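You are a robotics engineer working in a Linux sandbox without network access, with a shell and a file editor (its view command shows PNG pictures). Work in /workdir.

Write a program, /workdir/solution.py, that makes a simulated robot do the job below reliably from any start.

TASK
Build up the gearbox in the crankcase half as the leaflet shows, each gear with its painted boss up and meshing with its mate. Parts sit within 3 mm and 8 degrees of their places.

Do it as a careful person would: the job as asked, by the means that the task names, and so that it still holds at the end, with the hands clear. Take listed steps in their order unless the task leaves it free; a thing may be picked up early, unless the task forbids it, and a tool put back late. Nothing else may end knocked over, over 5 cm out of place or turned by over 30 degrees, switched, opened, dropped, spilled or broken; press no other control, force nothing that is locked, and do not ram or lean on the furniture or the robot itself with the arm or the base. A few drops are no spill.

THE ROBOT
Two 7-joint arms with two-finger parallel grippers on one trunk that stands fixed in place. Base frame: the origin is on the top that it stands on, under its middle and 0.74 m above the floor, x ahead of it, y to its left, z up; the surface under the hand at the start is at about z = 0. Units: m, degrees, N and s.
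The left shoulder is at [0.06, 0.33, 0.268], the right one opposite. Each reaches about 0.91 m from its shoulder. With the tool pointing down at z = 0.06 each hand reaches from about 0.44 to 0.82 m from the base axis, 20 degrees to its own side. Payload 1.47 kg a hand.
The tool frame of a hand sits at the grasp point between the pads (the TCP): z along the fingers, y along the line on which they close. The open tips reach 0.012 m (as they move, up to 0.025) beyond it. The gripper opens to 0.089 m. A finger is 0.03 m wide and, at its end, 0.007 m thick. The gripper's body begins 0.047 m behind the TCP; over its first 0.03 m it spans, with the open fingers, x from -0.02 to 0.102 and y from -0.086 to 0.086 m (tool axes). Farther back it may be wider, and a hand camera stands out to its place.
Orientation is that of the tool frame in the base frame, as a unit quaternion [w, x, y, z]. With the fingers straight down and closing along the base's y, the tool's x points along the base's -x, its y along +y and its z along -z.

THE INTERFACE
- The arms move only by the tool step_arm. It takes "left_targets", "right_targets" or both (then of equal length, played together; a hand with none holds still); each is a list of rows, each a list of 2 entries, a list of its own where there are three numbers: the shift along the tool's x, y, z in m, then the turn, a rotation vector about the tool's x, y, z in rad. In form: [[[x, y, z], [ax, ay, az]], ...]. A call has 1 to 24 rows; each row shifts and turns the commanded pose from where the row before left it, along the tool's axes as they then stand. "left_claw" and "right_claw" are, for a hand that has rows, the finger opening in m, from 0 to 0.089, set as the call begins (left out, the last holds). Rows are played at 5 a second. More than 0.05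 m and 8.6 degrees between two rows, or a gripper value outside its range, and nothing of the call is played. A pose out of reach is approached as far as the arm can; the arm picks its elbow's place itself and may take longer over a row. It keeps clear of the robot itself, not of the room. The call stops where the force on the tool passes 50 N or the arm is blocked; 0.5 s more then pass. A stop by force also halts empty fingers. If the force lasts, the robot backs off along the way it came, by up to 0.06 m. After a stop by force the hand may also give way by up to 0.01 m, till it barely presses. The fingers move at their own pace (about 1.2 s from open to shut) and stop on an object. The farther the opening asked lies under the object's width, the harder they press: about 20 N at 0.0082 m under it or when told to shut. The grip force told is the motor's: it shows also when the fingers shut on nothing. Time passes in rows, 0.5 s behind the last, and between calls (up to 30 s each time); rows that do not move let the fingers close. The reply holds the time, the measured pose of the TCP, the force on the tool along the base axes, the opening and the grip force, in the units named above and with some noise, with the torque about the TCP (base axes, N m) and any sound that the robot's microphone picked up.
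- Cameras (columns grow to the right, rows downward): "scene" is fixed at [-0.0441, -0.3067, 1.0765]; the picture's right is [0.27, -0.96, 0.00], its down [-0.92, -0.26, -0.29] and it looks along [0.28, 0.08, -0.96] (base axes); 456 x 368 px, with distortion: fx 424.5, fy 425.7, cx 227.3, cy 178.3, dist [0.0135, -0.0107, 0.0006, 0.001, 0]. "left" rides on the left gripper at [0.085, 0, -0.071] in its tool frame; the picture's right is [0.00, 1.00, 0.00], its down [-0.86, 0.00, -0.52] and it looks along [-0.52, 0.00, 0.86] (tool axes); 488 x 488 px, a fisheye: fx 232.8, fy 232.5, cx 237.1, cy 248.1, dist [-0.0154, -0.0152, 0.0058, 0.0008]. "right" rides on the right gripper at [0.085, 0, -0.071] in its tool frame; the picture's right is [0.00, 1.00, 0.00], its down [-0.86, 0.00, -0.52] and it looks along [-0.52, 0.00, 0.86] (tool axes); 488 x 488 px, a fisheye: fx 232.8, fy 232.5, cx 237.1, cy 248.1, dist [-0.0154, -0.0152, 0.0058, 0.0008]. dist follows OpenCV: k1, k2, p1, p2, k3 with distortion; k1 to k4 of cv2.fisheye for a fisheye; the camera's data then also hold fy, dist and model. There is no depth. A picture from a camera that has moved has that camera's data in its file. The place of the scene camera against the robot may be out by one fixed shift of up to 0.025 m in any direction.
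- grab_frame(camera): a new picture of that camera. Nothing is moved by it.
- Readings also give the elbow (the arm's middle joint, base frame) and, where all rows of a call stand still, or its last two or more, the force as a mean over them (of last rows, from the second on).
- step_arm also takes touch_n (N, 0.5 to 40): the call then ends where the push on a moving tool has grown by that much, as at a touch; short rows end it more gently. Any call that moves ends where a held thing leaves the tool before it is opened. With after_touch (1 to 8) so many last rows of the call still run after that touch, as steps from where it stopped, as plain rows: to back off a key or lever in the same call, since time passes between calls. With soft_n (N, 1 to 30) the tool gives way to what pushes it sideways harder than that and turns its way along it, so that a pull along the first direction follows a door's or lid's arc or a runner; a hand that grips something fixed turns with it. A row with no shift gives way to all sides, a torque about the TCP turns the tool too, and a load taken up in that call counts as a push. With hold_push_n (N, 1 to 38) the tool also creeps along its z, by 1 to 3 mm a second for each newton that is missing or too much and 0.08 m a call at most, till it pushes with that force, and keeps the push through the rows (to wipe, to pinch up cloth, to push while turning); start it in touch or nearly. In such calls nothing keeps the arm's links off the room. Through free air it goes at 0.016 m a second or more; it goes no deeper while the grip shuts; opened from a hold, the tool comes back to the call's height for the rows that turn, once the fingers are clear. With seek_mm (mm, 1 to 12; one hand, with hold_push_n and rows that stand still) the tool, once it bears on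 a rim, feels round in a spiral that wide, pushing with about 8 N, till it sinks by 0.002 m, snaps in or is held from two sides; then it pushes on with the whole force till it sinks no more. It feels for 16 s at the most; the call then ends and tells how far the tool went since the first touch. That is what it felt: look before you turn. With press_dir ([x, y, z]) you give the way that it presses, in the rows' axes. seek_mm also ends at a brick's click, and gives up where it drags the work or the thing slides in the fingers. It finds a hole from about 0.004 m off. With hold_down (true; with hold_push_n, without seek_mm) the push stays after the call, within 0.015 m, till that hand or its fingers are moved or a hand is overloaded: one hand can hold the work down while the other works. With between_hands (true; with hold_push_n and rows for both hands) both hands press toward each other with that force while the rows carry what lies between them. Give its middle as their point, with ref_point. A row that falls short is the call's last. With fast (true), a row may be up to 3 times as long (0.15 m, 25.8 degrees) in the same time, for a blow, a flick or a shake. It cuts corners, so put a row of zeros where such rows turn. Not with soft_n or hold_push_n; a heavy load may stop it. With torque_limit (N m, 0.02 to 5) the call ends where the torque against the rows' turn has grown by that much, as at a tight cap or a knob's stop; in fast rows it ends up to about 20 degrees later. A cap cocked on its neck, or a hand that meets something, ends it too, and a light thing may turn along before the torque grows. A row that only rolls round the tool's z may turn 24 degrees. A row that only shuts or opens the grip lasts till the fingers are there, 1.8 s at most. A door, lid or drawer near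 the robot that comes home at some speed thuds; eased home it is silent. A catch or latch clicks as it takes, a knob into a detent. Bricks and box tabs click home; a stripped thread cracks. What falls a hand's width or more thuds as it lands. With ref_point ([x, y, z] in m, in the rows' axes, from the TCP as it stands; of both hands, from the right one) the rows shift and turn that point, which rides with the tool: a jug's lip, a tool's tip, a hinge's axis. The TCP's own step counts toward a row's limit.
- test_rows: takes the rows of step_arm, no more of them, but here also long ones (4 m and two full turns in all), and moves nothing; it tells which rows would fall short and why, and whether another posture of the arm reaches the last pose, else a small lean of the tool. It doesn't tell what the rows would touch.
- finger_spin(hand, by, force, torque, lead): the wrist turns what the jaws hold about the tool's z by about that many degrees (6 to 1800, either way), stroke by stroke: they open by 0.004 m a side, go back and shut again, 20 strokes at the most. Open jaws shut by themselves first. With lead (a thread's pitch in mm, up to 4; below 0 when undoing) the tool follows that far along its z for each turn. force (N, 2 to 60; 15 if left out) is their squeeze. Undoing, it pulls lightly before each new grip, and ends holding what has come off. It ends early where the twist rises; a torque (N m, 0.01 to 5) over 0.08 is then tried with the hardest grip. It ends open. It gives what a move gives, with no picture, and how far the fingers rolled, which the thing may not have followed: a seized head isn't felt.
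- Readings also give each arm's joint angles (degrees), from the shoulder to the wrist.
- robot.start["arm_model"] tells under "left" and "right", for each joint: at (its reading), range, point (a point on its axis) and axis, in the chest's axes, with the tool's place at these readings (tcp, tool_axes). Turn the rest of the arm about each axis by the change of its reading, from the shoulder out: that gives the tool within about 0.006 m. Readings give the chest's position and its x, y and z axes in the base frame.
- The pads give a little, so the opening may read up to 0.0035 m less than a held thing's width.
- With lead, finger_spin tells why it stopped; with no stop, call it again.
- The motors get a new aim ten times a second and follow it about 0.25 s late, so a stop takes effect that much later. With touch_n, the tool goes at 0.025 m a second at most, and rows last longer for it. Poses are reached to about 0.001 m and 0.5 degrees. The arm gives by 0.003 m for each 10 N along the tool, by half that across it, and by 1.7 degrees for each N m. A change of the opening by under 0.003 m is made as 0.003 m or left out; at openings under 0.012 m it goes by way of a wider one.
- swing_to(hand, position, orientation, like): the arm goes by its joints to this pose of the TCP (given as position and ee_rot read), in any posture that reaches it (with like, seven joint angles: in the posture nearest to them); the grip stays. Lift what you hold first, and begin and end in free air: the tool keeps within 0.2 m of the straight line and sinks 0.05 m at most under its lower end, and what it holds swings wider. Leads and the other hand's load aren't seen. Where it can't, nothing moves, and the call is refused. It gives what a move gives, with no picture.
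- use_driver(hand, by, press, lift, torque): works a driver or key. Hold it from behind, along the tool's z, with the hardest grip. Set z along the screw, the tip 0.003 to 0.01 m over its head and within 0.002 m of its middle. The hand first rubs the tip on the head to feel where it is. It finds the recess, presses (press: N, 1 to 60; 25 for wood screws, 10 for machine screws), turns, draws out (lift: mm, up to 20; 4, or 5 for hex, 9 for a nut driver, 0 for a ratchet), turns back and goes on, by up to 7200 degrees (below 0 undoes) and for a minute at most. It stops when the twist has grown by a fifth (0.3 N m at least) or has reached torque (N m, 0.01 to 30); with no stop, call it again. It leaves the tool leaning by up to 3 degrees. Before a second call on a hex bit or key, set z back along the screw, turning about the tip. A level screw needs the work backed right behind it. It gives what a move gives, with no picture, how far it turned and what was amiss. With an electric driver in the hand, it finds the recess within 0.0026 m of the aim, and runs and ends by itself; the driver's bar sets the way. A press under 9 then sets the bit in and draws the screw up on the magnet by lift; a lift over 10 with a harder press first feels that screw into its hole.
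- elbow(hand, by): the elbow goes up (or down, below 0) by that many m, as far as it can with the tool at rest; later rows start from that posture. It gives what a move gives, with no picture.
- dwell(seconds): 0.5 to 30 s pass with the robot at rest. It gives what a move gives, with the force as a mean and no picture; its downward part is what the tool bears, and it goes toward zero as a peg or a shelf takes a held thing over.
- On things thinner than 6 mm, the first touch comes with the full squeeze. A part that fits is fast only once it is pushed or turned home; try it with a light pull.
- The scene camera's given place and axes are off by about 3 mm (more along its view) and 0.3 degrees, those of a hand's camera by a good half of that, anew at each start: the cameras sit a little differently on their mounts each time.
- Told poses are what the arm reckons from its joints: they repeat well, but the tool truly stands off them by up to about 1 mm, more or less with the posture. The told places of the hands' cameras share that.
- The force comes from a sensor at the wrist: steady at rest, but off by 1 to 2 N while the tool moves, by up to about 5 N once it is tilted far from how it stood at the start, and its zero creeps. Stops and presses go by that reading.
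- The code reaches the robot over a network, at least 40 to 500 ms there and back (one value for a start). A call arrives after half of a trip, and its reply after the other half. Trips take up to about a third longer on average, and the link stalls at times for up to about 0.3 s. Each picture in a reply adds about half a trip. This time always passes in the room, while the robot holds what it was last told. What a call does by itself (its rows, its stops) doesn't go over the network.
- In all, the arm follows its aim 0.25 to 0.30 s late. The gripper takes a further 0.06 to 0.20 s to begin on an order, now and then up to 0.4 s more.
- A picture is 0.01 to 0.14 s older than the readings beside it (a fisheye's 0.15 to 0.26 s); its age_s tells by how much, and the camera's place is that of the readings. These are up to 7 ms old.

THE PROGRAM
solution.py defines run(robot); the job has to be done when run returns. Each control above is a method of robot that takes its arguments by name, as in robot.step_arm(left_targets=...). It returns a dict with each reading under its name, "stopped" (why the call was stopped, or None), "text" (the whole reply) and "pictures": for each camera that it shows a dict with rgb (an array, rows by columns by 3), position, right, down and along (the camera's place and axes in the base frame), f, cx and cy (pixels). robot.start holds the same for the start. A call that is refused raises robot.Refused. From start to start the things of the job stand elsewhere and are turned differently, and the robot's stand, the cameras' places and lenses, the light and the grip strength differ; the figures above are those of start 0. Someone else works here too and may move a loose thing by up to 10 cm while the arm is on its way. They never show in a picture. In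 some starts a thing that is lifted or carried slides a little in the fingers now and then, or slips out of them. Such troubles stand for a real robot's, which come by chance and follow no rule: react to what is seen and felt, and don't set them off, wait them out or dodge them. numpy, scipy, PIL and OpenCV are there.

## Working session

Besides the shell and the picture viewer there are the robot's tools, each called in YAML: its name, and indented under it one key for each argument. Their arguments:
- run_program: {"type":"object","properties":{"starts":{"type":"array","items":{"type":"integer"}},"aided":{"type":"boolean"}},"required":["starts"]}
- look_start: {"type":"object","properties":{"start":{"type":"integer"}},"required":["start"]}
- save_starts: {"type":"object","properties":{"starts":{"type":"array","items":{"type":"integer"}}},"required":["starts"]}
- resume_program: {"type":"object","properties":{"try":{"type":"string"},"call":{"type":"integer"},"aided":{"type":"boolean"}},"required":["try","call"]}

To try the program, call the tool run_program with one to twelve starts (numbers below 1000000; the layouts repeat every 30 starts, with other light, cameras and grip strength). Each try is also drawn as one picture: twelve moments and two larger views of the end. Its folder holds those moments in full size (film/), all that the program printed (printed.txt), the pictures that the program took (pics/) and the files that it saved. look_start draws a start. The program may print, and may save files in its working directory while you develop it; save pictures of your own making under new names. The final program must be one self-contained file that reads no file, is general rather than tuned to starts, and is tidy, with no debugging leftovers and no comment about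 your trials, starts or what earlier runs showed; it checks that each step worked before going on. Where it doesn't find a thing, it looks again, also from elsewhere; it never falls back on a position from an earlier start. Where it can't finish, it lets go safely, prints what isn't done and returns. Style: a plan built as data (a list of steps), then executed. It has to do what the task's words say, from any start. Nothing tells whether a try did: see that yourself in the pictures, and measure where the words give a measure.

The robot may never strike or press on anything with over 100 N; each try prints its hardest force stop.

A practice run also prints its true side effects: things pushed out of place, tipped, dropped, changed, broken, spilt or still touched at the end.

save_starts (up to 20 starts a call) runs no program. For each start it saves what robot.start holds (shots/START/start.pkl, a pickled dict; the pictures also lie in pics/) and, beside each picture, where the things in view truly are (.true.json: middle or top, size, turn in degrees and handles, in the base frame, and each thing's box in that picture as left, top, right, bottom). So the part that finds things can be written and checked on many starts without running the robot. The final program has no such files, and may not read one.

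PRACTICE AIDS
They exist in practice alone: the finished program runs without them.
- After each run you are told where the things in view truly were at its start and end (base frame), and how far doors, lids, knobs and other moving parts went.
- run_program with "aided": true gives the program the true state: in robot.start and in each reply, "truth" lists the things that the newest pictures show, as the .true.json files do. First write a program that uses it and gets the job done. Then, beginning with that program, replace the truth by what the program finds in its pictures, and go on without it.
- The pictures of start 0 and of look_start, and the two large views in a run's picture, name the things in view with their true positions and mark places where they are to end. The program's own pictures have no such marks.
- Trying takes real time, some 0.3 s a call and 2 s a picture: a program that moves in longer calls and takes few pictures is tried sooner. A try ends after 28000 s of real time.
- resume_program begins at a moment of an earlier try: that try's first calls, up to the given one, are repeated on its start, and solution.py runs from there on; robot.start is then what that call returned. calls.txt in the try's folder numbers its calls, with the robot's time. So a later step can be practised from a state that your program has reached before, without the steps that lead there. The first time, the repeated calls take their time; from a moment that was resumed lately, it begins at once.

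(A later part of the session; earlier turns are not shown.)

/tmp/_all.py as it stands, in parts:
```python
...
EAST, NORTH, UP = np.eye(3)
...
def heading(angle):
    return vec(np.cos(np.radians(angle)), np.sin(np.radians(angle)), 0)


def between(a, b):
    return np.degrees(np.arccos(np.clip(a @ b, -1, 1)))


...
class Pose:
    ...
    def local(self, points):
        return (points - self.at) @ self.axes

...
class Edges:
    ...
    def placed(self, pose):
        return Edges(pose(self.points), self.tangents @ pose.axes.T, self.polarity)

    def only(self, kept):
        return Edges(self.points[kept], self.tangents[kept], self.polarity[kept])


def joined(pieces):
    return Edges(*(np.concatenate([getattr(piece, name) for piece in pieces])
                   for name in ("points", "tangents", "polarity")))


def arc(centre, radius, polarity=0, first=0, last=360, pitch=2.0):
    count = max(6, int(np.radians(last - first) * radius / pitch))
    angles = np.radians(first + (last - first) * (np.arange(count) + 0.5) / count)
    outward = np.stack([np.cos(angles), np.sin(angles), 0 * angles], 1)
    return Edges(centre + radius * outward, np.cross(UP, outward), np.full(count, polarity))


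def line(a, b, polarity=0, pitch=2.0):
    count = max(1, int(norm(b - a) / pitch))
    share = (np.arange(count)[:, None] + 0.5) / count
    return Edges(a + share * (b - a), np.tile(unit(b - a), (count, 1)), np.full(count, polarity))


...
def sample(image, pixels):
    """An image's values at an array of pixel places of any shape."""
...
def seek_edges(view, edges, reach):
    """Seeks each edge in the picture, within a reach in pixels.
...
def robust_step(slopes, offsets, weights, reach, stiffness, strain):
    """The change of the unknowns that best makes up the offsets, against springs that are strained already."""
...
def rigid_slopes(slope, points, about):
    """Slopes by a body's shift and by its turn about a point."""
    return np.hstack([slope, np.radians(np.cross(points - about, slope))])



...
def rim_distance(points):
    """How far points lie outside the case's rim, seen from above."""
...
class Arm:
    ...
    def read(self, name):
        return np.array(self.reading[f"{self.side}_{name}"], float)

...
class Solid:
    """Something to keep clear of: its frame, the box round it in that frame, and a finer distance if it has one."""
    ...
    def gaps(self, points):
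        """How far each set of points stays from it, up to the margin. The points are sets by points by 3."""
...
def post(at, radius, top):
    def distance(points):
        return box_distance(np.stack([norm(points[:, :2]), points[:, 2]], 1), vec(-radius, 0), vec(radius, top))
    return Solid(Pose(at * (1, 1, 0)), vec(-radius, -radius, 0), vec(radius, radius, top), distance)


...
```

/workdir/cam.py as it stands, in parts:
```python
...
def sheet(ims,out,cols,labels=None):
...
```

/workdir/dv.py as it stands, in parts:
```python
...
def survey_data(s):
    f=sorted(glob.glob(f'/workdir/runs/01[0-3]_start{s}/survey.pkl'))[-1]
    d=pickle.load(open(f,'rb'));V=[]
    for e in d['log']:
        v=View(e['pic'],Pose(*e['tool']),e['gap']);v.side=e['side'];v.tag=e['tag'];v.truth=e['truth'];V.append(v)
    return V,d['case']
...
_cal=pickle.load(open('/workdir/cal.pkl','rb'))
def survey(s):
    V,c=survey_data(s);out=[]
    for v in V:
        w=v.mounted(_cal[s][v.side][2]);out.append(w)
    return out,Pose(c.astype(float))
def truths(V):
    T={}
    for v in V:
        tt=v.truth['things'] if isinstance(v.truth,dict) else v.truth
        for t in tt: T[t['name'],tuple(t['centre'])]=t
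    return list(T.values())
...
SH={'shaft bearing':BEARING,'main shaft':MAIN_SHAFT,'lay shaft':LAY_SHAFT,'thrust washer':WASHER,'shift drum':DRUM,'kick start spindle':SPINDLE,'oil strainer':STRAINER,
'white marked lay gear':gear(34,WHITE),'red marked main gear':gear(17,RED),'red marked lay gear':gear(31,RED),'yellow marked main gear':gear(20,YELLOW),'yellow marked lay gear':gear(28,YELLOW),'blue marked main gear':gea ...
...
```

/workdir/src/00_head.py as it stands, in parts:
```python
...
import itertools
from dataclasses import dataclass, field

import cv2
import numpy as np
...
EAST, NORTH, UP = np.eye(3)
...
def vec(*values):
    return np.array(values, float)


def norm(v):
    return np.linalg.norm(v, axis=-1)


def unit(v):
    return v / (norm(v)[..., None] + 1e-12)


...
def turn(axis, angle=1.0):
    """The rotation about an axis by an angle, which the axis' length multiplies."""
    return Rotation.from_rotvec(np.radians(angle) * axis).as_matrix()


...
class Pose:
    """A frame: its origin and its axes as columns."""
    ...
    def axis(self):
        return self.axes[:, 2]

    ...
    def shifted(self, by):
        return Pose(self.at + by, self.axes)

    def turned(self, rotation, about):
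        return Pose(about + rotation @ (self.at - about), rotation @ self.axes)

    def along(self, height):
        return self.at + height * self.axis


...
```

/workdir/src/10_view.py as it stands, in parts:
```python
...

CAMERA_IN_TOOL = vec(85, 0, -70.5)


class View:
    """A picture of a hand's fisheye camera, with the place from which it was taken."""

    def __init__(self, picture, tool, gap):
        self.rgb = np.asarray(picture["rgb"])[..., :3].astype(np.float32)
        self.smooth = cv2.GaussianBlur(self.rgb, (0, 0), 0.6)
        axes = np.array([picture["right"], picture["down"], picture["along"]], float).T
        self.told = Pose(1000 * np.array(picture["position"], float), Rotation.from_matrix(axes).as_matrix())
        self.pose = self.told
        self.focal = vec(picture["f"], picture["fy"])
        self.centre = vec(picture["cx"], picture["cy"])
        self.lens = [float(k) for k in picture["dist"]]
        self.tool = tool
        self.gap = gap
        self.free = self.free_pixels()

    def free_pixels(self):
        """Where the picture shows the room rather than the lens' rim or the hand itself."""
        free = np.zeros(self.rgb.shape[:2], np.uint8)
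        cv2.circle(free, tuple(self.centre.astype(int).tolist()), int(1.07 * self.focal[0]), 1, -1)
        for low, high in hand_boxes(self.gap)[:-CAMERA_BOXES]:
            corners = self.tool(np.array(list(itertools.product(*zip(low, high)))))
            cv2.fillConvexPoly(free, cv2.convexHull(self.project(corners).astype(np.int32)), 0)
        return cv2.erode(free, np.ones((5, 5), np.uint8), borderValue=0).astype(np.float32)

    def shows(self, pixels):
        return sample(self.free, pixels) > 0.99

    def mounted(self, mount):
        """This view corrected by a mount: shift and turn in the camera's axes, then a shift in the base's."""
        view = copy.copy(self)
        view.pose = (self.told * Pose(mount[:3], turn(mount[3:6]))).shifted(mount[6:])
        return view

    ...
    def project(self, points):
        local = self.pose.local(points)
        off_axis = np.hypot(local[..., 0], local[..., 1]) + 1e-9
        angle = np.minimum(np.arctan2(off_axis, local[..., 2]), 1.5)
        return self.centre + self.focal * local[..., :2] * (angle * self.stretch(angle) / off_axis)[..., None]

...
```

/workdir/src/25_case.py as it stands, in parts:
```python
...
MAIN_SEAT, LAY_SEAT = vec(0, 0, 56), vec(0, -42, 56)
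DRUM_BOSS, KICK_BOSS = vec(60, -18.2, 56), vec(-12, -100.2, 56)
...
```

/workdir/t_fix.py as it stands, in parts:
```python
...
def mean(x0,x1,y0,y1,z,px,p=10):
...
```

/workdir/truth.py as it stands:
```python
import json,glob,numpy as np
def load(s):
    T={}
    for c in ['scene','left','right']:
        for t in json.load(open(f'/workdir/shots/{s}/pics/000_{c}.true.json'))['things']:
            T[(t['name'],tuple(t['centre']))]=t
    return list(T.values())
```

View /workdir/v/a.png

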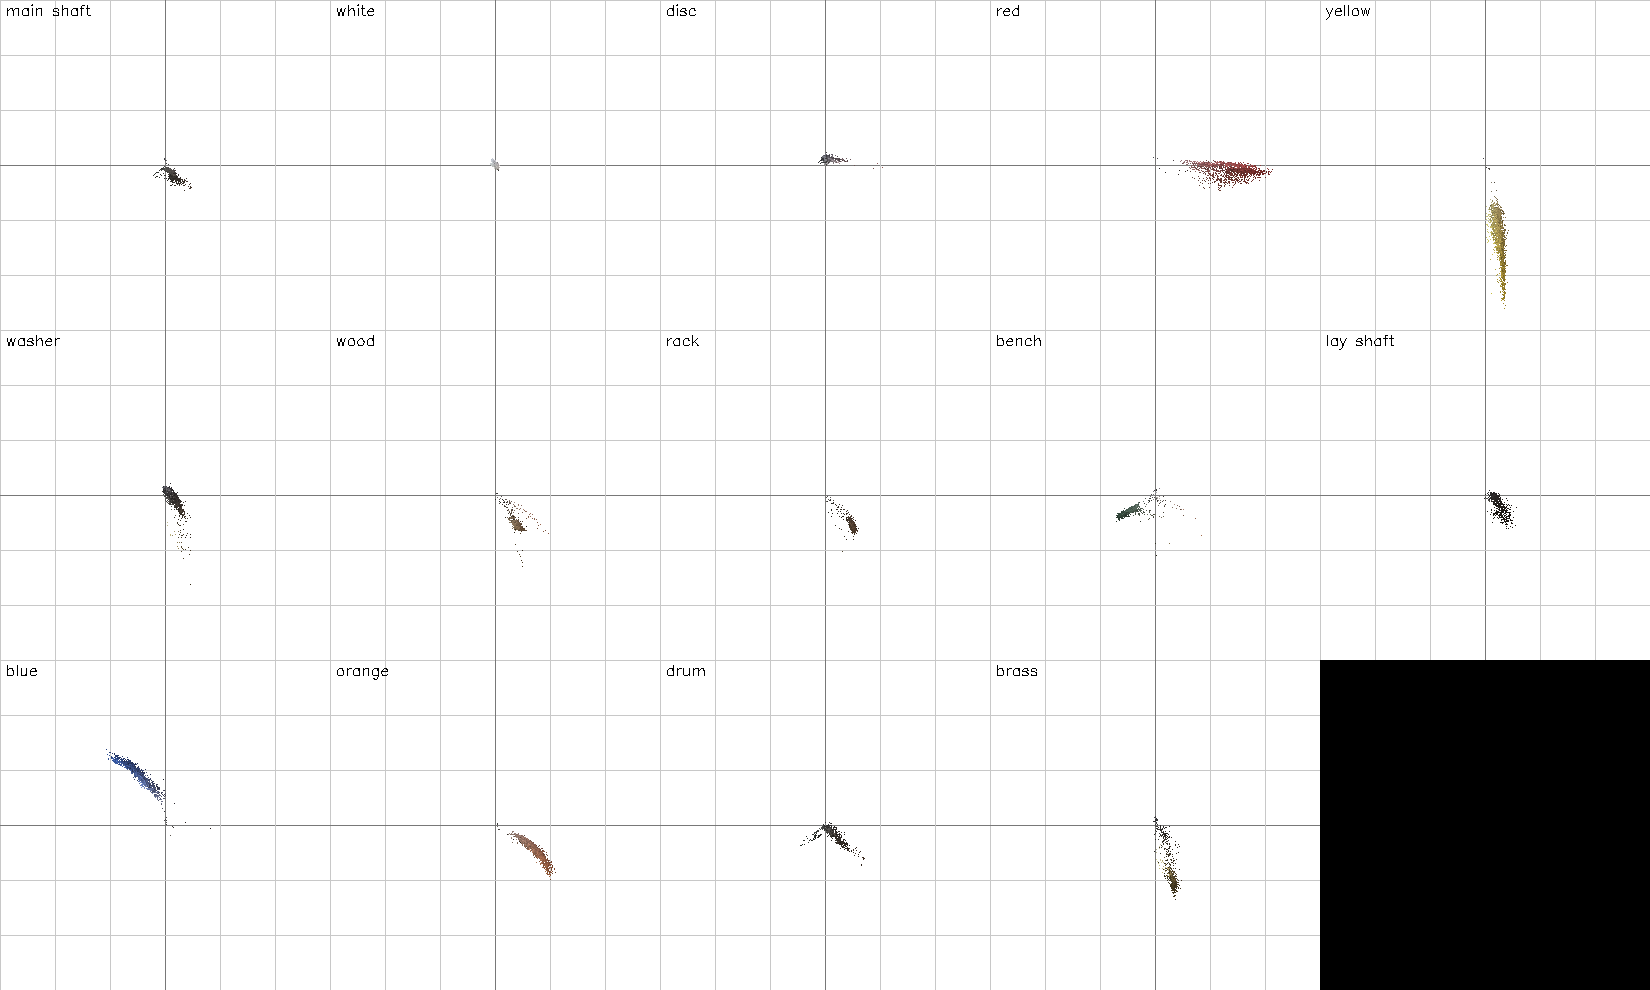

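```bash
cd /workdir && cat > src/30_shapes.py <<'E'


# ---------------------------------------------------------------- the parts' shapes
# A part's frame has its origin in the middle of its foot, and z along its axis.

MODULE = 1.75


def box_distance(points, low, high):
    beyond = np.maximum(low - points, points - high)
    return norm(np.maximum(beyond, 0)) + np.minimum(beyond.max(-1), 0)


class Shape:
    """What a part looks like: its edges, points in its skin and in a halo round it, and from where each is seen."""
    teeth = 0

    def prepare(self, edges, directions):
        self.edges, self.directions = edges, directions
        reach = self.radius + 5
        cloud = np.random.default_rng(0).uniform((-reach, -reach, -5), (reach, reach, self.height + 5), (40000, 3))
        depth = self.distance(cloud)
        skin = cloud[(depth > -1.5) & (depth < -0.5)]
        self.skin = skin[self.tint(skin) >= 0][:160]
        self.skin_tint = self.tint(self.skin)
        self.halo = cloud[(depth > 2) & (depth < 4)][:300]
        march = np.concatenate([np.arange(0, 10, 0.75), np.arange(10, 100, 2)])[:, None, None]

        def nearest(points, steps):
            return np.array([self.distance(points + steps * way).min(0) for way in directions])

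        self.edge_seen = (nearest(edges.points, march[1:]) > -0.25) & (abs(directions @ edges.tangents.T) < 0.97)
        self.skin_seen = nearest(self.skin, march[4:]) > -0.25
        self.halo_seen = np.minimum(nearest(self.halo, march), nearest(self.halo, -march)) > 1.5

    def seen_from(self, pose, camera):
        """The row of the tables of what is seen."""
        toward = unit(camera - pose.along(self.height / 2))
        return (self.directions @ (toward @ self.facing(pose.axes, toward))).argmax()

    def visible_edges(self, pose, camera):
        axes = self.facing(pose.axes, camera - pose.along(self.height / 2))
        return self.edges.only(self.edge_seen[self.seen_from(pose, camera)]).placed(Pose(pose.at, axes))


class Turned(Shape):
    """A part made on a lathe: sections (low, high, radius, tint) and painted rings (height, inner, outer, tint)."""
    round = True

    def __init__(self, sections, bore=0.0, rings=(), teeth=0):
        self.sections, self.bore, self.rings, self.teeth = sections, bore, rings, teeth
        self.height = sections[-1][1]
        self.radius = max(section[2] for section in sections)
        pitch = 1.0 if self.radius < 6 else 2.0
        plain = sections[1:] if teeth else sections
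        circles = {(z, round(radius)): radius for low, high, radius, _ in plain for z in (low, high)}
        circles |= {(z, round(radius)): radius for z, inner, outer, _ in rings for radius in (inner, outer)}
        circles |= {(z, 0): bore for z in (0, self.height) if bore}
        pieces = [arc(z * UP, radius, pitch=pitch) for (z, _), radius in circles.items()]
        pieces += [line(vec(0, side * radius, low), vec(0, side * radius, high), pitch=pitch)
                   for low, high, radius, _ in plain for side in (-1, 1) if high - low > 3]
        slants = np.radians(np.arange(3, 180, 6))
        self.prepare(joined(pieces), np.stack([np.sin(slants), 0 * slants, np.cos(slants)], 1))

    def distance(self, points):
        flat = np.stack([np.hypot(points[..., 0], points[..., 1]), points[..., 2]], -1)
        return np.min([box_distance(flat, vec(self.bore or -radius, low), vec(radius, high))
                       for low, high, radius, _ in self.sections], 0)

    def tint(self, points):
        """The tint at points of the skin; none (-1) in the bore and among the teeth."""
        radial, height = norm(points[:, :2]), points[:, 2]
        tints = np.full(len(points), GREY)
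        for low, high, _, tint in self.sections:
            tints[(height > low) & (height < high)] = tint
        for z, inner, outer, tint in self.rings:
            tints[(abs(height - z) < 2) & (radial > inner) & (radial < outer)] = tint
        in_bore = (radial < self.bore + 1.5) & (abs(height - self.height / 2) < self.height / 2 - 1.5) & (self.bore > 5)
        return np.where(in_bore | (radial > self.radius - 3) & (self.teeth > 0), -1, tints)

    @staticmethod
    def facing(axes, toward):
        """The same axis, with x turned toward a direction."""
        side = unit(np.cross(axes[..., 2], toward + 1e-6))
        return np.stack([np.cross(side, axes[..., 2]), side, axes[..., 2]], -1)


class Plate(Shape):
    """A flat frame, long along x and thin along y, round a window of brass gauze."""
    round = False

    def __init__(self, length, thickness, height, border):
        self.height, self.radius, self.border = height, length / 2, border
        self.low, self.high = vec(-length / 2, -thickness / 2, 0), vec(length / 2, thickness / 2, height)
        corners = np.array(list(itertools.product(*zip(self.low, self.high))))
        pieces = [line(a, b) for a, b in itertools.combinations(corners, 2) if np.sum(a != b) == 1]
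        ways = np.array([way for way in itertools.product((-1, -0.3, 0.3, 1), repeat=3) if 1 in np.abs(way)])
        self.prepare(joined(pieces), unit(ways))

    def distance(self, points):
        return box_distance(points, self.low, self.high)

    def tint(self, points):
        return np.where(box_distance(points[:, ::2], self.low[::2], self.high[::2]) < -self.border, YELLOW, GREY)

    @staticmethod
    def facing(axes, toward):
        return axes


def gear(teeth, paint):
    tip = MODULE * (teeth / 2 + 1)
    ring = [(8.5, 12, min(16.6, tip - 4.5), paint)] if teeth > 17 else []
    return Turned([(0, 8.5, tip, GREY), (8.5, 12, 12, GREY), (12, 16.2, 12.2, paint)], 7.7, ring, teeth)


BEARING = Turned([(0, 11, 17.2, GREY)], 7.6, [(z, 10.5, 14.5, ORANGE) for z in (0, 11)])
MAIN_SHAFT = Turned([(0, 22, 7.3, GREY), (22, 32.5, 13.6, GREY), (32.5, 39, 10, GREY), (39, 102.5, 7.3, GREY)])
LAY_SHAFT = Turned([(0, 22, 7.2, GREY), (22, 24, 9.7, GREY), (24, 102.5, 7.2, GREY)])
WASHER = Turned([(0, 2, 13.4, GREY)], 7.9)
DRUM = Turned([(0, 18, 6, GREY), (18, 80, 17.1, GREY), (80, 92, 5.6, GREY)])
SPINDLE = Turned([(0, 17.5, 6.8, GREY), (17.5, 22.5, 13.5, YELLOW), (22.5, 46, 12.4, GREY), (46, 50.3, 14, YELLOW),
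                  (50.3, 88, 6.8, GREY)])
DOWEL = Turned([(0, 20, 5, GREY)], 3.0)
STRAINER = Plate(44, 5, 34, 4)


def fit_pose(shape, pose, views, spread=(10, 10, 10, 20, 20, 20), reaches=(3, 2, 1.5, 1.5)):
    """Fits a part's pose to pictures, within a spread of shifts and turns. Also gives the share of edges that agree."""
    stiffness, strain = np.diag(vec(*spread) ** -2), np.zeros(6)
    for reach in reaches:
        middle, rows = pose.along(shape.height / 2), []
        for view in views:
            edges = shape.visible_edges(pose, view.pose.at)
            offset, slope, clearness = seek_edges(view, edges, reach)
            rows.append((rigid_slopes(slope, edges.points, middle), offset, clearness))
        slopes, offsets, weights = map(np.concatenate, zip(*rows))
        step = robust_step(slopes, offsets, weights, reach, stiffness, strain)
        strain += step
        pose = pose.turned(turn(step[3:]), middle).shifted(step[:3])
    return pose, np.mean(weights * (abs(offsets) < 0.6))
E
python - <<'E'
s=open('/workdir/src/10_view.py').read()
s=s.replace('''CAMERA_IN_TOOL = vec(85, 0, -70.5)
''','''CAMERA_IN_TOOL = vec(85, 0, -70.5)

# Each tint covers a stretch of the plane of log(red / green) and log(blue / green). The last two are background.
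GREY, RED, YELLOW, BLUE, ORANGE, BACKGROUND = range(6)
TINT_STRETCHES = np.array([((0, 0.06), (0.05, -0.05)), ((0.42, -0.03), (1.2, -0.1)), ((0.1, -0.46), (0.2, -1.5)),
                           ((-0.07, 0.28), (-0.6, 0.75)), ((0.26, -0.12), (0.55, -0.42)),
                           ((0.16, -0.23), (0.25, -0.31)), ((-0.16, -0.11), (-0.35, -0.2))], np.float32)
''')
s=s.replace("def __init__(self, picture, tool, gap):","def __init__(self, picture, tool, gap, white=(1, 1, 1)):")
s=s.replace("[..., :3].astype(np.float32)\n","[..., :3].astype(np.float32) / np.float32(white)\n")
s=s.replace('''    def shows(self, pixels):
        return sample(self.free, pixels) > 0.99
''','''    @cached_property
    def tints(self):
        """For each pixel, how likely it is to be of each tint."""
        logs = np.log(self.smooth + 4)
        chroma = (logs[..., ::2] - logs[..., 1:2])[..., None, :] - TINT_STRETCHES[:, 0]
        run = TINT_STRETCHES[:, 1] - TINT_STRETCHES[:, 0]
        share = np.clip((chroma * run).sum(-1) / (run ** 2).sum(-1), 0, 1)
        likeness = (1 + (norm(chroma - share[..., None] * run) / 0.05) ** 2) ** -2
        likeness[..., BACKGROUND] += likeness[..., -1]
        return likeness[..., :-1] / likeness[..., :-1].sum(-1, keepdims=True)

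    @cached_property
    def grain(self):
        """For each pixel, the doubled angle across its edge, as a vector that is the longer the clearer the edge."""
        down, right = np.gradient(np.sqrt(self.smooth), axis=(0, 1))
        doubled = np.stack([(right ** 2 - down ** 2).mean(2), (2 * right * down).mean(2)], -1)
        return doubled / ((right ** 2 + down ** 2).mean(2) + 0.03)[..., None]

    def cells(self, pixels):
        """The rows and columns of the nearest pixels."""
        whole = np.clip(pixels + 0.5, 0, len(self.free) - 1).astype(np.intp)
        return whole[..., 1], whole[..., 0]

    def shows(self, pixels):
        return self.free[self.cells(pixels)]
''')
s=s.replace("borderValue=0).astype(np.float32)","borderValue=0) > 0").replace("np.ones((5, 5), np.uint8)","np.ones((3, 3), np.uint8)")
open('/workdir/src/10_view.py','w').write(s)
s=open('/workdir/src/00_head.py').read()
s=s.replace("from dataclasses import dataclass, field\n","from dataclasses import dataclass, field\nfrom functools import cached_property\n")
s=s.replace("    return np.linalg.norm(v, axis=-1)","    return np.sqrt(np.einsum(\"...i,...i\", v, v))")
open('/workdir/src/00_head.py','w').write(s)
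s=open('/workdir/src/25_case.py').read()
s+='''

def white_of(case, views):
    """A camera's colour cast, from the case's bare faces."""
    faces = case(joined([arc(MAIN_SEAT, 21.5, 0, 0, 180), arc(LAY_SEAT, 21.5, 0, 180, 360),
                         arc(DRUM_BOSS, 10), arc(KICK_BOSS, 10.5)]).points)
    colour = np.median(np.concatenate([sample(view.smooth, view.project(faces)) for view in views]), 0)
    return colour / colour.mean()
'''
open('/workdir/src/25_case.py','w').write(s)
E
cat > src/35_find.py <<'E'


# ---------------------------------------------------------------- finding parts

VOXEL = 4.0
CHANCE = np.random.default_rng(1)


def best_views(views, point, count=5):
    """The views that show a point from nearest."""
    showing = [view for view in views if view.shows(view.project(point)) and norm(view.pose.at - point) < 480]
    return sorted(showing, key=lambda view: norm(view.pose.at - point))[:count]


def some(points, count):
    return np.linspace(0, len(points) - 1, min(count, len(points))).astype(int)


def rate(shape, poses, views):
    """How well each of some neighbouring poses of a part explains the pictures, up to 1: by edges, skin and halo."""
    at, axes = np.array([pose.at for pose in poses]), np.array([pose.axes for pose in poses])
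    marks, weights = [], []
    for view in views:
        row = shape.seen_from(poses[0], view.pose.at)
        edges = shape.edges.only(shape.edge_seen[row])
        edges = edges.only(some(edges.points, 70))
        skin, tint = shape.skin[shape.skin_seen[row]][:60], shape.skin_tint[shape.skin_seen[row]][:60]
        halo = shape.halo[shape.halo_seen[row]][:40]
        groups = [edges.points, edges.points + 0.2 * edges.tangents, skin, halo]
        facing = shape.facing(axes, view.pose.at - poses[0].along(shape.height / 2))
        pixels = view.project(at[:, None] + np.concatenate(groups) @ facing.transpose(0, 2, 1))
        on_edge, ahead, on_skin, in_halo = np.split(pixels, np.cumsum([len(group) for group in groups[:-1]]), 1)
        x, y = np.moveaxis(unit(ahead - on_edge), -1, 0)
        grain = view.grain[view.cells(on_edge)]
        terms = [(on_edge, grain[..., 0] * (y * y - x * x) - grain[..., 1] * 2 * x * y, 0.5),
                 (on_skin, view.tints[(*view.cells(on_skin), tint)], 0.3),
                 (in_halo, view.tints[(*view.cells(in_halo), BACKGROUND)], 0.2)]
        marks.append(sum(share * (view.shows(where) * mark).sum(1) / (view.shows(where).sum(1) + 1)
                         for where, mark, share in terms))
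        weights.append(view.shows(on_edge[0]).mean() / norm(view.pose.at - at[0]) + 1e-9)
    return np.average(marks, 0, weights)


def jostle(shape, pose, views, spread, rounds, crowd=60):
    """Improves a pose by trying many near it, round after round."""
    spread = np.array(spread, float)
    for _ in range(rounds):
        middle = pose.along(shape.height / 2)
        steps = CHANCE.normal(size=(crowd, 6)) * spread
        steps[0] = 0
        poses = [pose.turned(rotation, middle).shifted(step) for rotation, step in zip(turn(steps[:, 3:]), steps[:, :3])]
        best = steps[np.argsort(-rate(shape, poses, views))[:crowd // 10]]
        pose = pose.turned(turn(best[:, 3:].mean(0)), middle).shifted(best[:, :3].mean(0))
        spread = 0.5 * spread + 0.4 * best.std(0)
    return pose, rate(shape, [pose], views)[0]


class Hull:
    """A box of the room in voxels: how surely each one is filled, and with which paint."""

    def __init__(self, views, low, high):
        self.low = low
        grid = np.stack(np.meshgrid(*(np.arange(a, b, VOXEL) for a, b in zip(low, high)), indexing="ij"), -1)
        sums, counts = np.zeros(grid.shape[:3] + (BACKGROUND + 1,), np.float32), np.zeros(grid.shape[:3], np.float32)
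        for view in views:
            near = np.nonzero(norm(grid[:, :, 0] - view.pose.at) < 470)
            cells = view.cells(view.project(grid[near]))
            sums[near] += view.tints[cells] * view.free[cells][..., None]
            counts[near] += view.free[cells]
        shares = np.moveaxis(sums / np.maximum(counts, 2)[..., None], -1, 0)
        filled = shares[:BACKGROUND].sum(0) ** 3
        self.evidence = np.ascontiguousarray([filled] + [filled ** 0.3 * share ** 0.7 for share in shares[1:BACKGROUND]])

    def match(self, shape, axes, level):
        """For a part that rests on a level in one attitude: how well it matches at each place, and its foot's height."""
        foot = level - (shape.skin @ axes[2]).min() + 0.5
        halo = shape.halo[abs(unit(shape.halo - shape.height / 2 * UP) @ axes[2]) < 0.7][:40]
        points = np.concatenate([shape.skin[:80], halo]) @ axes.T + (0, 0, foot - self.low[2])
        cells = np.round(points / VOXEL).astype(int)
        channels = np.concatenate([shape.skin_tint[:80], np.full(len(halo), GREY)])
        weights = np.concatenate([np.full(80, 1 / 80), np.full(len(halo), -0.8 / len(halo))])
        _, rows, columns, layers = self.evidence.shape
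        total = np.zeros((rows, columns), np.float32)
        for (i, j, k), channel, weight in zip(cells, channels, weights.tolist()):
            layer = self.evidence[channel, max(i, 0):rows + min(i, 0), max(j, 0):columns + min(j, 0), np.clip(k, 0, layers - 1)]
            total[max(-i, 0):rows - max(i, 0), max(-j, 0):columns - max(j, 0)] += weight * layer
        return total, foot

    def guesses(self, shape, attitudes, levels, count):
        """The poses in which a part matches best."""
        found = []
        for axes, level in itertools.product(attitudes, levels):
            total, foot = self.match(shape, axes, level)
            peaks = np.argwhere((total >= cv2.dilate(total, np.ones((5, 5), np.uint8))) & (total > 0.12))
            for i, j in peaks[np.argsort(-total[tuple(peaks.T)])[:count]]:
                found.append((total[i, j], Pose(vec(self.low[0] + VOXEL * i, self.low[1] + VOXEL * j, foot), axes)))
        return [pose for _, pose in sorted(found, key=lambda guess: -guess[0])]
E
sed -i 's/WHITE)/GREY)/' dv.py && python - <<'E'
import re
s=open('/workdir/dv.py').read()
s=s.replace('''    V,c=survey_data(s);out=[]
    for v in V:
        w=v.mounted(_cal[s][v.side][2]);out.append(w)
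''','''    V,c=survey_data(s);out=[v.mounted(_cal[s][v.side][2]) for v in V]
    wb={side:white_of(Pose(c.astype(float)),[v for v in out if v.side==side and v.tag<3]) for side in('left','right')}
    for v in out:v.rgb=v.rgb/np.float32(wb[v.side]);v.smooth=v.smooth/np.float32(wb[v.side])
''')
open('/workdir/dv.py','w').write(s)
E
python - <<'E'
import time;t=time.time()
from dv import *
print(time.time()-t)
V,c=survey(21);t=time.time()
for v in V:v.tints
print(time.time()-t);t=time.time()
H=Hull(V,c.at+[-330,-480,0],c.at+[290,480,124]);print(time.time()-t,H.evidence.shape);t=time.time()
H.match(MAIN_SHAFT,np.eye(3),12);print(time.time()-t)
pal=np.array([(200,200,200),(255,0,0),(255,255,0),(0,0,255),(255,128,0),(0,50,0)])
ims=[(V[i].tints@pal).astype(np.uint8) for i in(5,12)]+[(norm(V[5].grain)*255).astype(np.uint8)]
for k in(2,5,12):
    e=H.evidence[:,::-1,::-1,k];ims.append(cv2.resize(np.clip(np.moveaxis(e,0,-1)@np.array([(200,200,200),(100,-200,-200),(100,100,-200),(-200,-200,100),(100,0,-200)]),0,255).astype(np.uint8),None,fx=2.5,fy=2.5,interpolation=0))
sheet(ims,'a',3)
E
```

```text
4.804565191268921
1.2456567287445068
1.1002686023712158 (5, 155, 240, 31)
0.008219003677368164
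```

View /workdir/v/a.png

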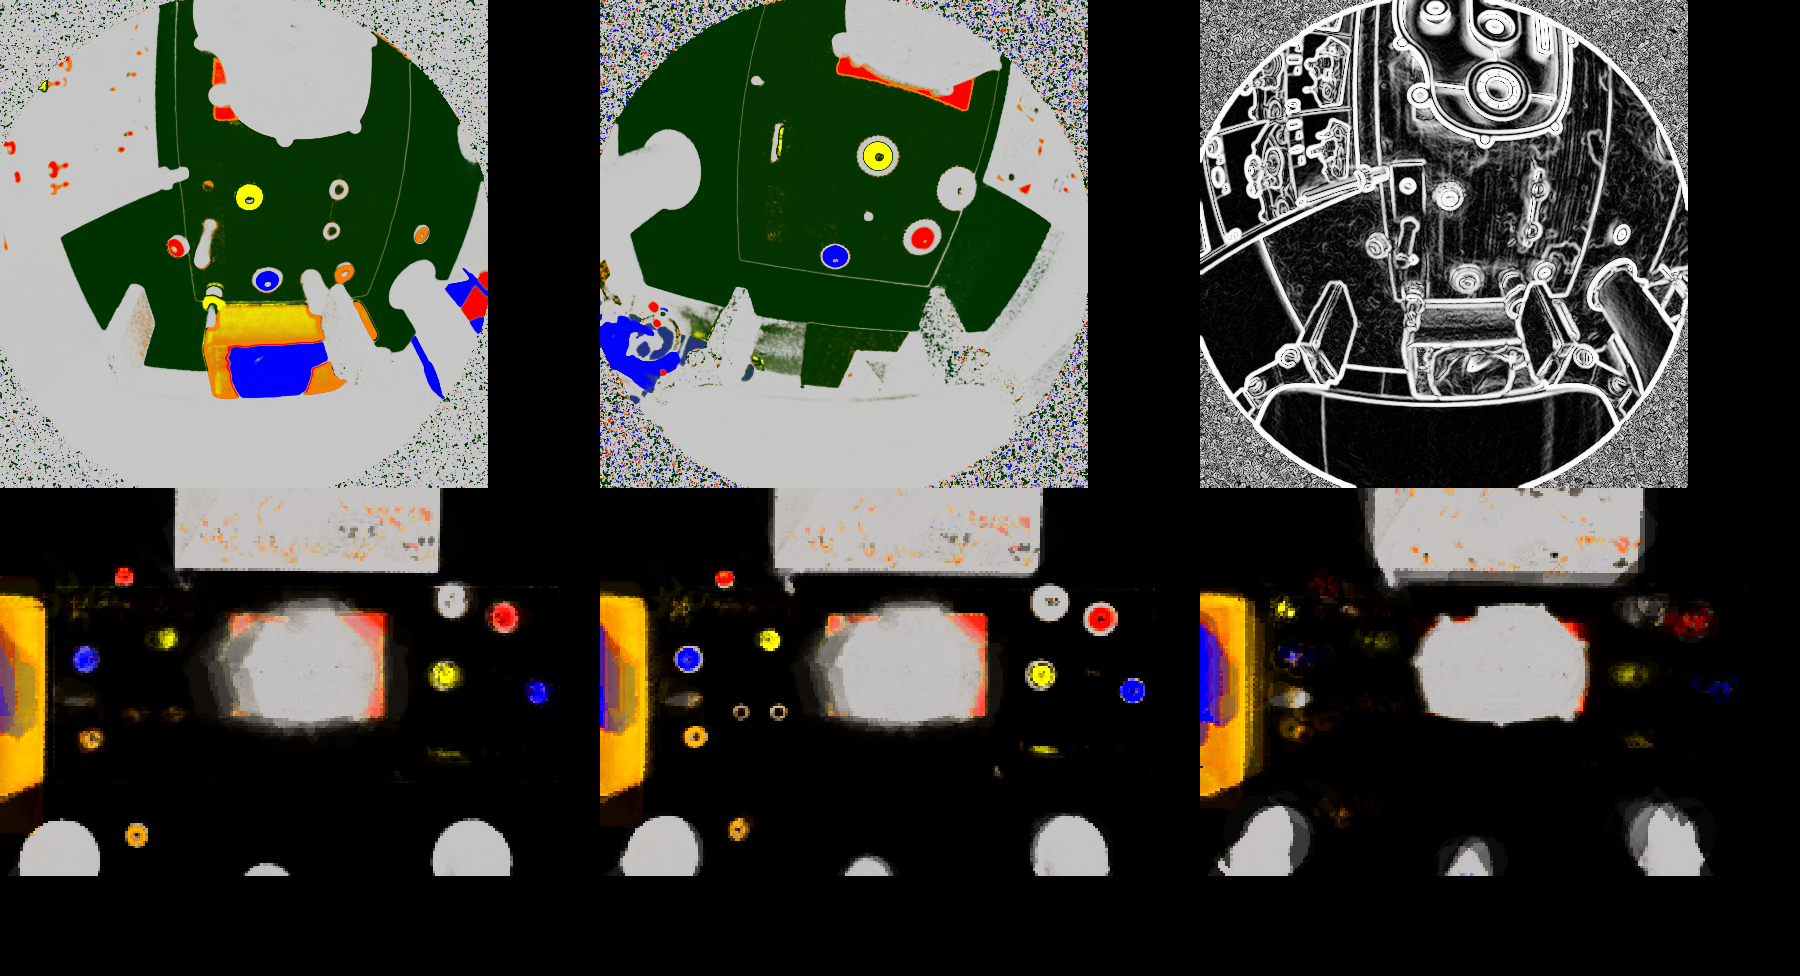

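```bash
cd /workdir && python - <<'E'
s=open('/workdir/src/10_view.py').read()
s=s.replace("likeness = (1 + (norm(chroma - share[..., None] * run) / 0.05) ** 2) ** -2","likeness = (1 + (norm(chroma - share[..., None] * run) / TINT_WIDTHS) ** 2) ** -2")
s=s.replace("((-0.16, -0.11), (-0.35, -0.2))], np.float32)\n","((-0.16, -0.11), (-0.35, -0.2))], np.float32)\nTINT_WIDTHS = np.float32([0.08, 0.06, 0.06, 0.06, 0.04, 0.035, 0.035])\n")
s=s.replace("((0.16, -0.23), (0.25, -0.31))","((0.17, -0.24), (0.26, -0.32))")
open('/workdir/src/10_view.py','w').write(s)
s=open('/workdir/src/35_find.py').read()
s=s.replace('''    def __init__(self, views, low, high):
        self.low = low
        grid = ''','''    def __init__(self, views, low, high):
        self.low = low
        grid = self.grid = ''')
s=s.replace("filled = shares[:BACKGROUND].sum(0) ** 3","filled = shares[:BACKGROUND].sum(0) ** 2")
s=s.replace('''    def match(self''','''    def footprints(self, height):
        """The outlines of the large things at a height."""
        filled = (self.evidence[GREY, :, :, int((height - self.low[2]) / VOXEL)] > 0.7).astype(np.uint8)
        labels, count = ndimage.label(cv2.morphologyEx(filled, cv2.MORPH_OPEN, np.ones((7, 7), np.uint8)))
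        return [self.grid[labels == label, 0] for label in range(1, count + 1)]

    def leave_out(self, solid):
        cells = tuple(np.argwhere(self.evidence[GREY] > 0.05).T)
        inside = solid.gaps(self.grid[cells][:, None]) < 1
        self.evidence[(slice(None), *(index[inside] for index in cells))] = 0

    def match(self''')
s+='''

def tipped(slant, count):
    return [turn(heading(side), slant) for side in np.arange(count) * 360 / count]


def attitudes(shape):
    """The ways in which a part may stand or lie, in groups from the likeliest on."""
    if not shape.round:
        return [[turn(UP, side) for side in range(0, 180, 15)],
                [turn(UP, side) @ turn(EAST, slant) for side in range(0, 360, 15) for slant in (90, 60)]]
    if shape.height > 2 * shape.radius + 5:
        return [[np.eye(3)], tipped(90, 24) + tipped(180, 1), tipped(72, 24) + tipped(50, 16) + tipped(25, 8)]
    return [[np.eye(3)], tipped(28, 8) + tipped(180, 1), tipped(55, 8) + tipped(90, 12) + tipped(150, 8)]


def overlap(shape, pose, other_shape, other_pose):
    """Whether two parts would fill some of the same room."""
    return max(np.mean(other_shape.distance(other_pose.local(pose(shape.skin))) < 0.5),
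               np.mean(shape.distance(pose.local(other_pose(other_shape.skin))) < 0.5)) > 0.08


def jostle_spread(shape):
    tilt = min(12, 250 / max(shape.height, 2 * shape.radius))
    return vec(2, 2, 1.5, tilt, tilt, 0 if shape.round and shape.height < 15 else tilt)


def candidates(shape, poses, views, taken, count):
    """Of rough poses that clash with no part found, the few that the pictures bear out best: improved and rated."""
    distinct = []
    for pose in poses:
        middle = pose.along(shape.height / 2)
        if len(distinct) < 4 * count + 4 and not any(
                norm(middle - other.along(shape.height / 2)) < 10 and between(pose.axis, other.axis) < 35
                for other in distinct) and not any(overlap(shape, pose, *other) for other in taken):
            distinct.append(pose)
    tried = []
    for pose in distinct:
        near = best_views(views, pose.along(shape.height / 2))
        if len(near) > 1:
            tried.append((*jostle(shape, pose, near, jostle_spread(shape), 1, 40), near))
    tried.sort(key=lambda trial: -trial[1])
    return [jostle(shape, pose, near, jostle_spread(shape), 4) for pose, _, near in tried[:count + 1]]
'''
open('/workdir/src/35_find.py','w').write(s)
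E
cat > t_find.py <<'E'
from dv import *
SH['dowel']=DOWEL
def work(s):
    t0=time.time();V,c=survey(s);H=Hull(V,c.at+[-330,-480,0],c.at+[290,480,124]);T=truths(V);out=[]
    H.leave_out(Solid(c,vec(-90,-140,0),vec(105,135,200),lambda p:rim_distance(p)-3))
    H.leave_out(Solid(c,vec(175,-230,0),vec(500,200,300)));H.leave_out(Solid(c,vec(-400,420,0),vec(150,600,300)))
    for y,r in((330,66),(-330,66)):H.leave_out(post(vec(60,y,0),r,300))
    for name,sh in SH.items():
        tt=[t for t in T if t['name']==name];n=len(tt) or 2;C=[]
        for g,A in enumerate(attitudes(sh)):
            if g and name!='dowel' and all(t['tilt']<5 for t in tt) and s%10:continue
            C+=[(p,sc,g) for p,sc in candidates(sh,H.guesses(sh,A,(0,12,20),8),V,[],n)]
        out.append((name,[(p.at,p.axes,sc,g) for p,sc,g in C],tt))
    return out,time.time()-t0
if __name__=='__main__':
    from multiprocessing import Pool
    L=list(map(int,sys.argv[1:])) or range(30)
    R=dict(zip(L,Pool(2).map(work,L,1)));pickle.dump(R,open('find.pkl','wb'));print([round(r[1]) for r in R.values()])
E
cat > t_find_show.py <<'E'
from dv import *
SH['dowel']=DOWEL
R=pickle.load(open('find.pkl','rb'))
for name,sh in SH.items():
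    good=[];bad=[];miss=[];err=[]
    for s,(out,_) in R.items():
        _,C,tt=[o for o in out if o[0]==name][0];C=sorted([(sc,Pose(a,x)) for a,x,sc,g in C],key=lambda c:-c[0])
        if name=='dowel':
            D=[]
            for sc,p in C:
                if all(norm(p.along(10)-q.along(10))>12 for _,q in D):D.append((sc,p))
            print('  dowel',s,[(round(float(sc),2),np.round(p.along(10)).astype(int).tolist(),round(between(p.axis,UP))) for sc,p in D[:3]]);continue
        hit=lambda p,t:norm(p.along(sh.height/2)-1000*np.array(t['centre']))<6 and (abs(between(p.axis,UP)-t['tilt'])<15 or 'bear' in name or 'wash' in name)
        for t in tt:
            h=[(sc,p) for sc,p in C if hit(p,t)]
            if h:good.append(h[0][0]);err.append((norm(h[0][1].along(sh.height/2)-1000*np.array(t['centre'])),abs(between(h[0][1].axis,UP)-t['tilt'])))
            else:miss.append(s)
        b=[(round(float(sc),2),s,round(between(p.axis,UP))) for sc,p in C if not any(hit(p,t) for t in tt)]
        bad+=b[:1]
    if good:print(name,'true',np.percentile(good,[0,10,50]),'err',np.percentile(err,90,0),'miss',miss,'false',sorted(bad)[::-1][:4])
E
export OMP_NUM_THREADS=1 OPENBLAS_NUM_THREADS=1; time python t_find.py && python t_find_show.py
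```

```text
[29, 9, 12, 8, 11, 10, 8, 11, 8, 10, 30, 8, 8, 9, 9, 8, 13, 10, 9, 9, 29, 12, 8, 10, 8, 9, 8, 8, 7, 11]
shaft bearing true [0.61 0.71 0.78] err [1.67 8.22] miss [] false [(0.73, 29, 9), (0.71, 17, 17), (0.7, 25, 12), (0.7, 0, 6)]
main shaft true [0.59 0.6  0.62] err [4.31 0.91] miss [0, 1, 2, 6, 8, 9, 10, 11, 13, 14, 15, 16, 17, 21, 24, 28, 29] false [(0.61, 18, 2), (0.53, 4, 3), (0.48, 24, 3), (0.48, 21, 3)]
lay shaft true [0.63 0.63 0.66] err [2.75 0.68] miss [1, 2, 3, 4, 5, 6, 7, 10, 12, 14, 15, 16, 18, 19, 20, 21, 22, 23, 24, 26, 28, 29] false [(0.63, 18, 1), (0.63, 12, 2), (0.62, 3, 1), (0.6, 29, 0)]
thrust washer true [0.53 0.64 0.78] err [1.32 8.63] miss [6, 24] false [(0.65, 10, 115), (0.63, 25, 36), (0.61, 22, 34), (0.59, 20, 75)]
shift drum true [0.65 0.7  0.75] err [1.62 0.86] miss [] false [(0.82, 20, 180), (0.78, 10, 179), (0.71, 3, 1), (0.7, 6, 2)]
kick start spindle true [0.56 0.58 0.62] err [3.81 2.  ] miss [1, 2, 7, 9, 21, 29] false [(0.6, 23, 93), (0.57, 27, 1), (0.53, 29, 91), (0.53, 11, 1)]
oil strainer true [0.66 0.66 0.66] err [1.92 3.13] miss [0, 1, 2, 3, 4, 5, 6, 7, 8, 9, 10, 11, 12, 13, 14, 15, 16, 17, 18, 20, 21, 22, 23, 24, 25, 26, 27, 28, 29] false [(0.51, 20, 84), (0.47, 4, 23), (0.46, 10, 84), (0.46, 1, 17)]
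white marked lay gear true [0.8  0.8  0.82] err [2.05 2.75] miss [] false [(0.91, 0, 175), (0.89, 10, 176), (0.76, 20, 175), (0.75, 27, 6)]
red marked main gear true [0.66 0.71 0.76] err [3.89 9.15] miss [] false [(0.72, 20, 8), (0.71, 29, 7), (0.69, 0, 26), (0.68, 25, 14)]
red marked lay gear true [0.72 0.73 0.76] err [3.06 6.49] miss [] false [(0.76, 5, 171), (0.75, 27, 3), (0.75, 26, 4), (0.75, 0, 178)]
yellow marked main gear true [0.62 0.72 0.76] err [3.12 4.82] miss [] false [(0.72, 0, 20), (0.65, 10, 34), (0.64, 21, 27), (0.62, 26, 15)]
yellow marked lay gear true [0.77 0.8  0.81] err [1.92 3.78] miss [] false [(0.79, 20, 20), (0.79, 0, 1), (0.78, 22, 5), (0.78, 15, 1)]
blue marked main gear true [0.68 0.72 0.75] err [1.89 4.63] miss [9] false [(0.75, 16, 2), (0.75, 11, 2), (0.75, 0, 4), (0.74, 29, 2)]
blue marked lay gear true [0.65 0.69 0.72] err [2.49 7.85] miss [] false [(0.72, 10, 20), (0.69, 16, 4), (0.69, 0, 28), (0.68, 26, 5)]
  dowel 0 [(0.53, [535, -57, 9], 55), (0.52, [539, -319, 5], 123), (0.5, [536, -292, 8], 42)]
  dowel 1 [(0.68, [278, -331, 23], 4), (0.42, [-14, 311, 33], 20), (0.38, [-7, -360, 27], 92)]
  dowel 2 [(0.72, [254, -111, 25], 3), (0.51, [356, 373, 27], 89), (0.49, [542, -143, 12], 10)]
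  dowel 3 [(0.71, [213, -174, 21], 3), (0.57, [260, -304, 28], 24), (0.43, [-15, 311, 32], 15)]
  dowel 4 [(0.69, [281, -414, 25], 6), (0.42, [-3, -47, 30], 11), (0.4, [-10, 316, 26], 22)]
  dowel 5 [(0.69, [226, -66, 27], 19), (0.52, [489, 308, 9], 52), (0.47, [128, -309, 31], 140)]
  dowel 6 [(0.63, [265, -334, 22], 2), (0.45, [-10, -43, 31], 148), (0.39, [-3, -309, 29], 15)]
  dowel 7 [(0.45, [399, 134, 34], 8), (0.45, [-6, -45, 10], 154), (0.44, [-8, -45, 23], 168)]
  dowel 8 [(0.69, [430, -293, 24], 3), (0.51, [540, 247, 8], 119), (0.43, [45, 17, 8], 42)]
  dowel 9 [(0.65, [318, -362, 24], 3), (0.44, [47, 14, 8], 38), (0.43, [118, 292, 25], 48)]
  dowel 10 [(0.42, [127, 306, 30], 25), (0.41, [-7, -45, 8], 14), (0.39, [-11, 315, 23], 13)]
  dowel 11 [(0.69, [319, -379, 22], 3), (0.47, [42, -16, 5], 58), (0.47, [448, 35, 34], 4)]
  dowel 12 [(0.65, [228, -175, 28], 11), (0.42, [129, 307, 31], 25), (0.42, [399, 45, 22], 154)]
  dowel 13 [(0.67, [255, -310, 26], 9), (0.52, [538, -216, 7], 46), (0.51, [539, -183, 5], 42)]
  dowel 14 [(0.45, [127, -314, 25], 44), (0.43, [46, -14, 10], 45), (0.42, [129, 311, 24], 117)]
  dowel 15 [(0.63, [243, -255, 25], 9), (0.44, [45, 20, 8], 36), (0.43, [131, -330, 30], 152)]
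  dowel 16 [(0.74, [239, -216, 23], 177), (0.66, [420, -361, 25], 178), (0.48, [616, 237, 15], 72)]
  dowel 17 [(0.73, [210, -112, 22], 2), (0.58, [243, -305, 26], 172), (0.55, [536, -163, 6], 54)]
  dowel 18 [(0.6, [193, -355, 26], 8), (0.52, [490, -199, 13], 17), (0.42, [127, -307, 28], 26)]
  dowel 19 [(0.71, [335, -315, 23], 5), (0.5, [544, -187, 5], 91), (0.43, [656, -188, 7], 104)]
  dowel 20 [(0.63, [310, -384, 22], 176), (0.5, [542, 140, 11], 3), (0.43, [131, 326, 32], 23)]
  dowel 21 [(0.47, [129, 303, 23], 117), (0.44, [44, 20, 10], 19), (0.43, [121, 293, 19], 55)]
  dowel 22 [(0.66, [508, -237, 8], 70), (0.48, [537, -121, 5], 78), (0.46, [130, -327, 29], 150)]
  dowel 23 [(0.59, [243, -305, 25], 11), (0.47, [128, -317, 17], 50), (0.46, [134, -324, 28], 27)]
  dowel 24 [(0.66, [240, -26, 27], 12), (0.56, [243, -205, 27], 11), (0.49, [40, -17, 4], 68)]
  dowel 25 [(0.7, [491, -291, 23], 3), (0.41, [119, 296, 22], 44), (0.41, [47, 26, 17], 21)]
  dowel 26 [(0.6, [319, -430, 28], 21), (0.5, [542, 46, 5], 102), (0.49, [45, 15, 7], 36)]
  dowel 27 [(0.73, [263, -219, 23], 3), (0.67, [315, -386, 22], 180), (0.44, [43, 20, 8], 35)]
  dowel 28 [(0.51, [194, -354, 31], 33), (0.43, [-13, 311, 32], 18), (0.42, [128, 307, 29], 28)]
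  dowel 29 [(0.63, [192, -261, 23], 7), (0.62, [340, -416, 25], 4), (0.45, [129, 303, 25], 122)]
real	2m59.446s
user	5m32.718s
sys	0m7.375s
```

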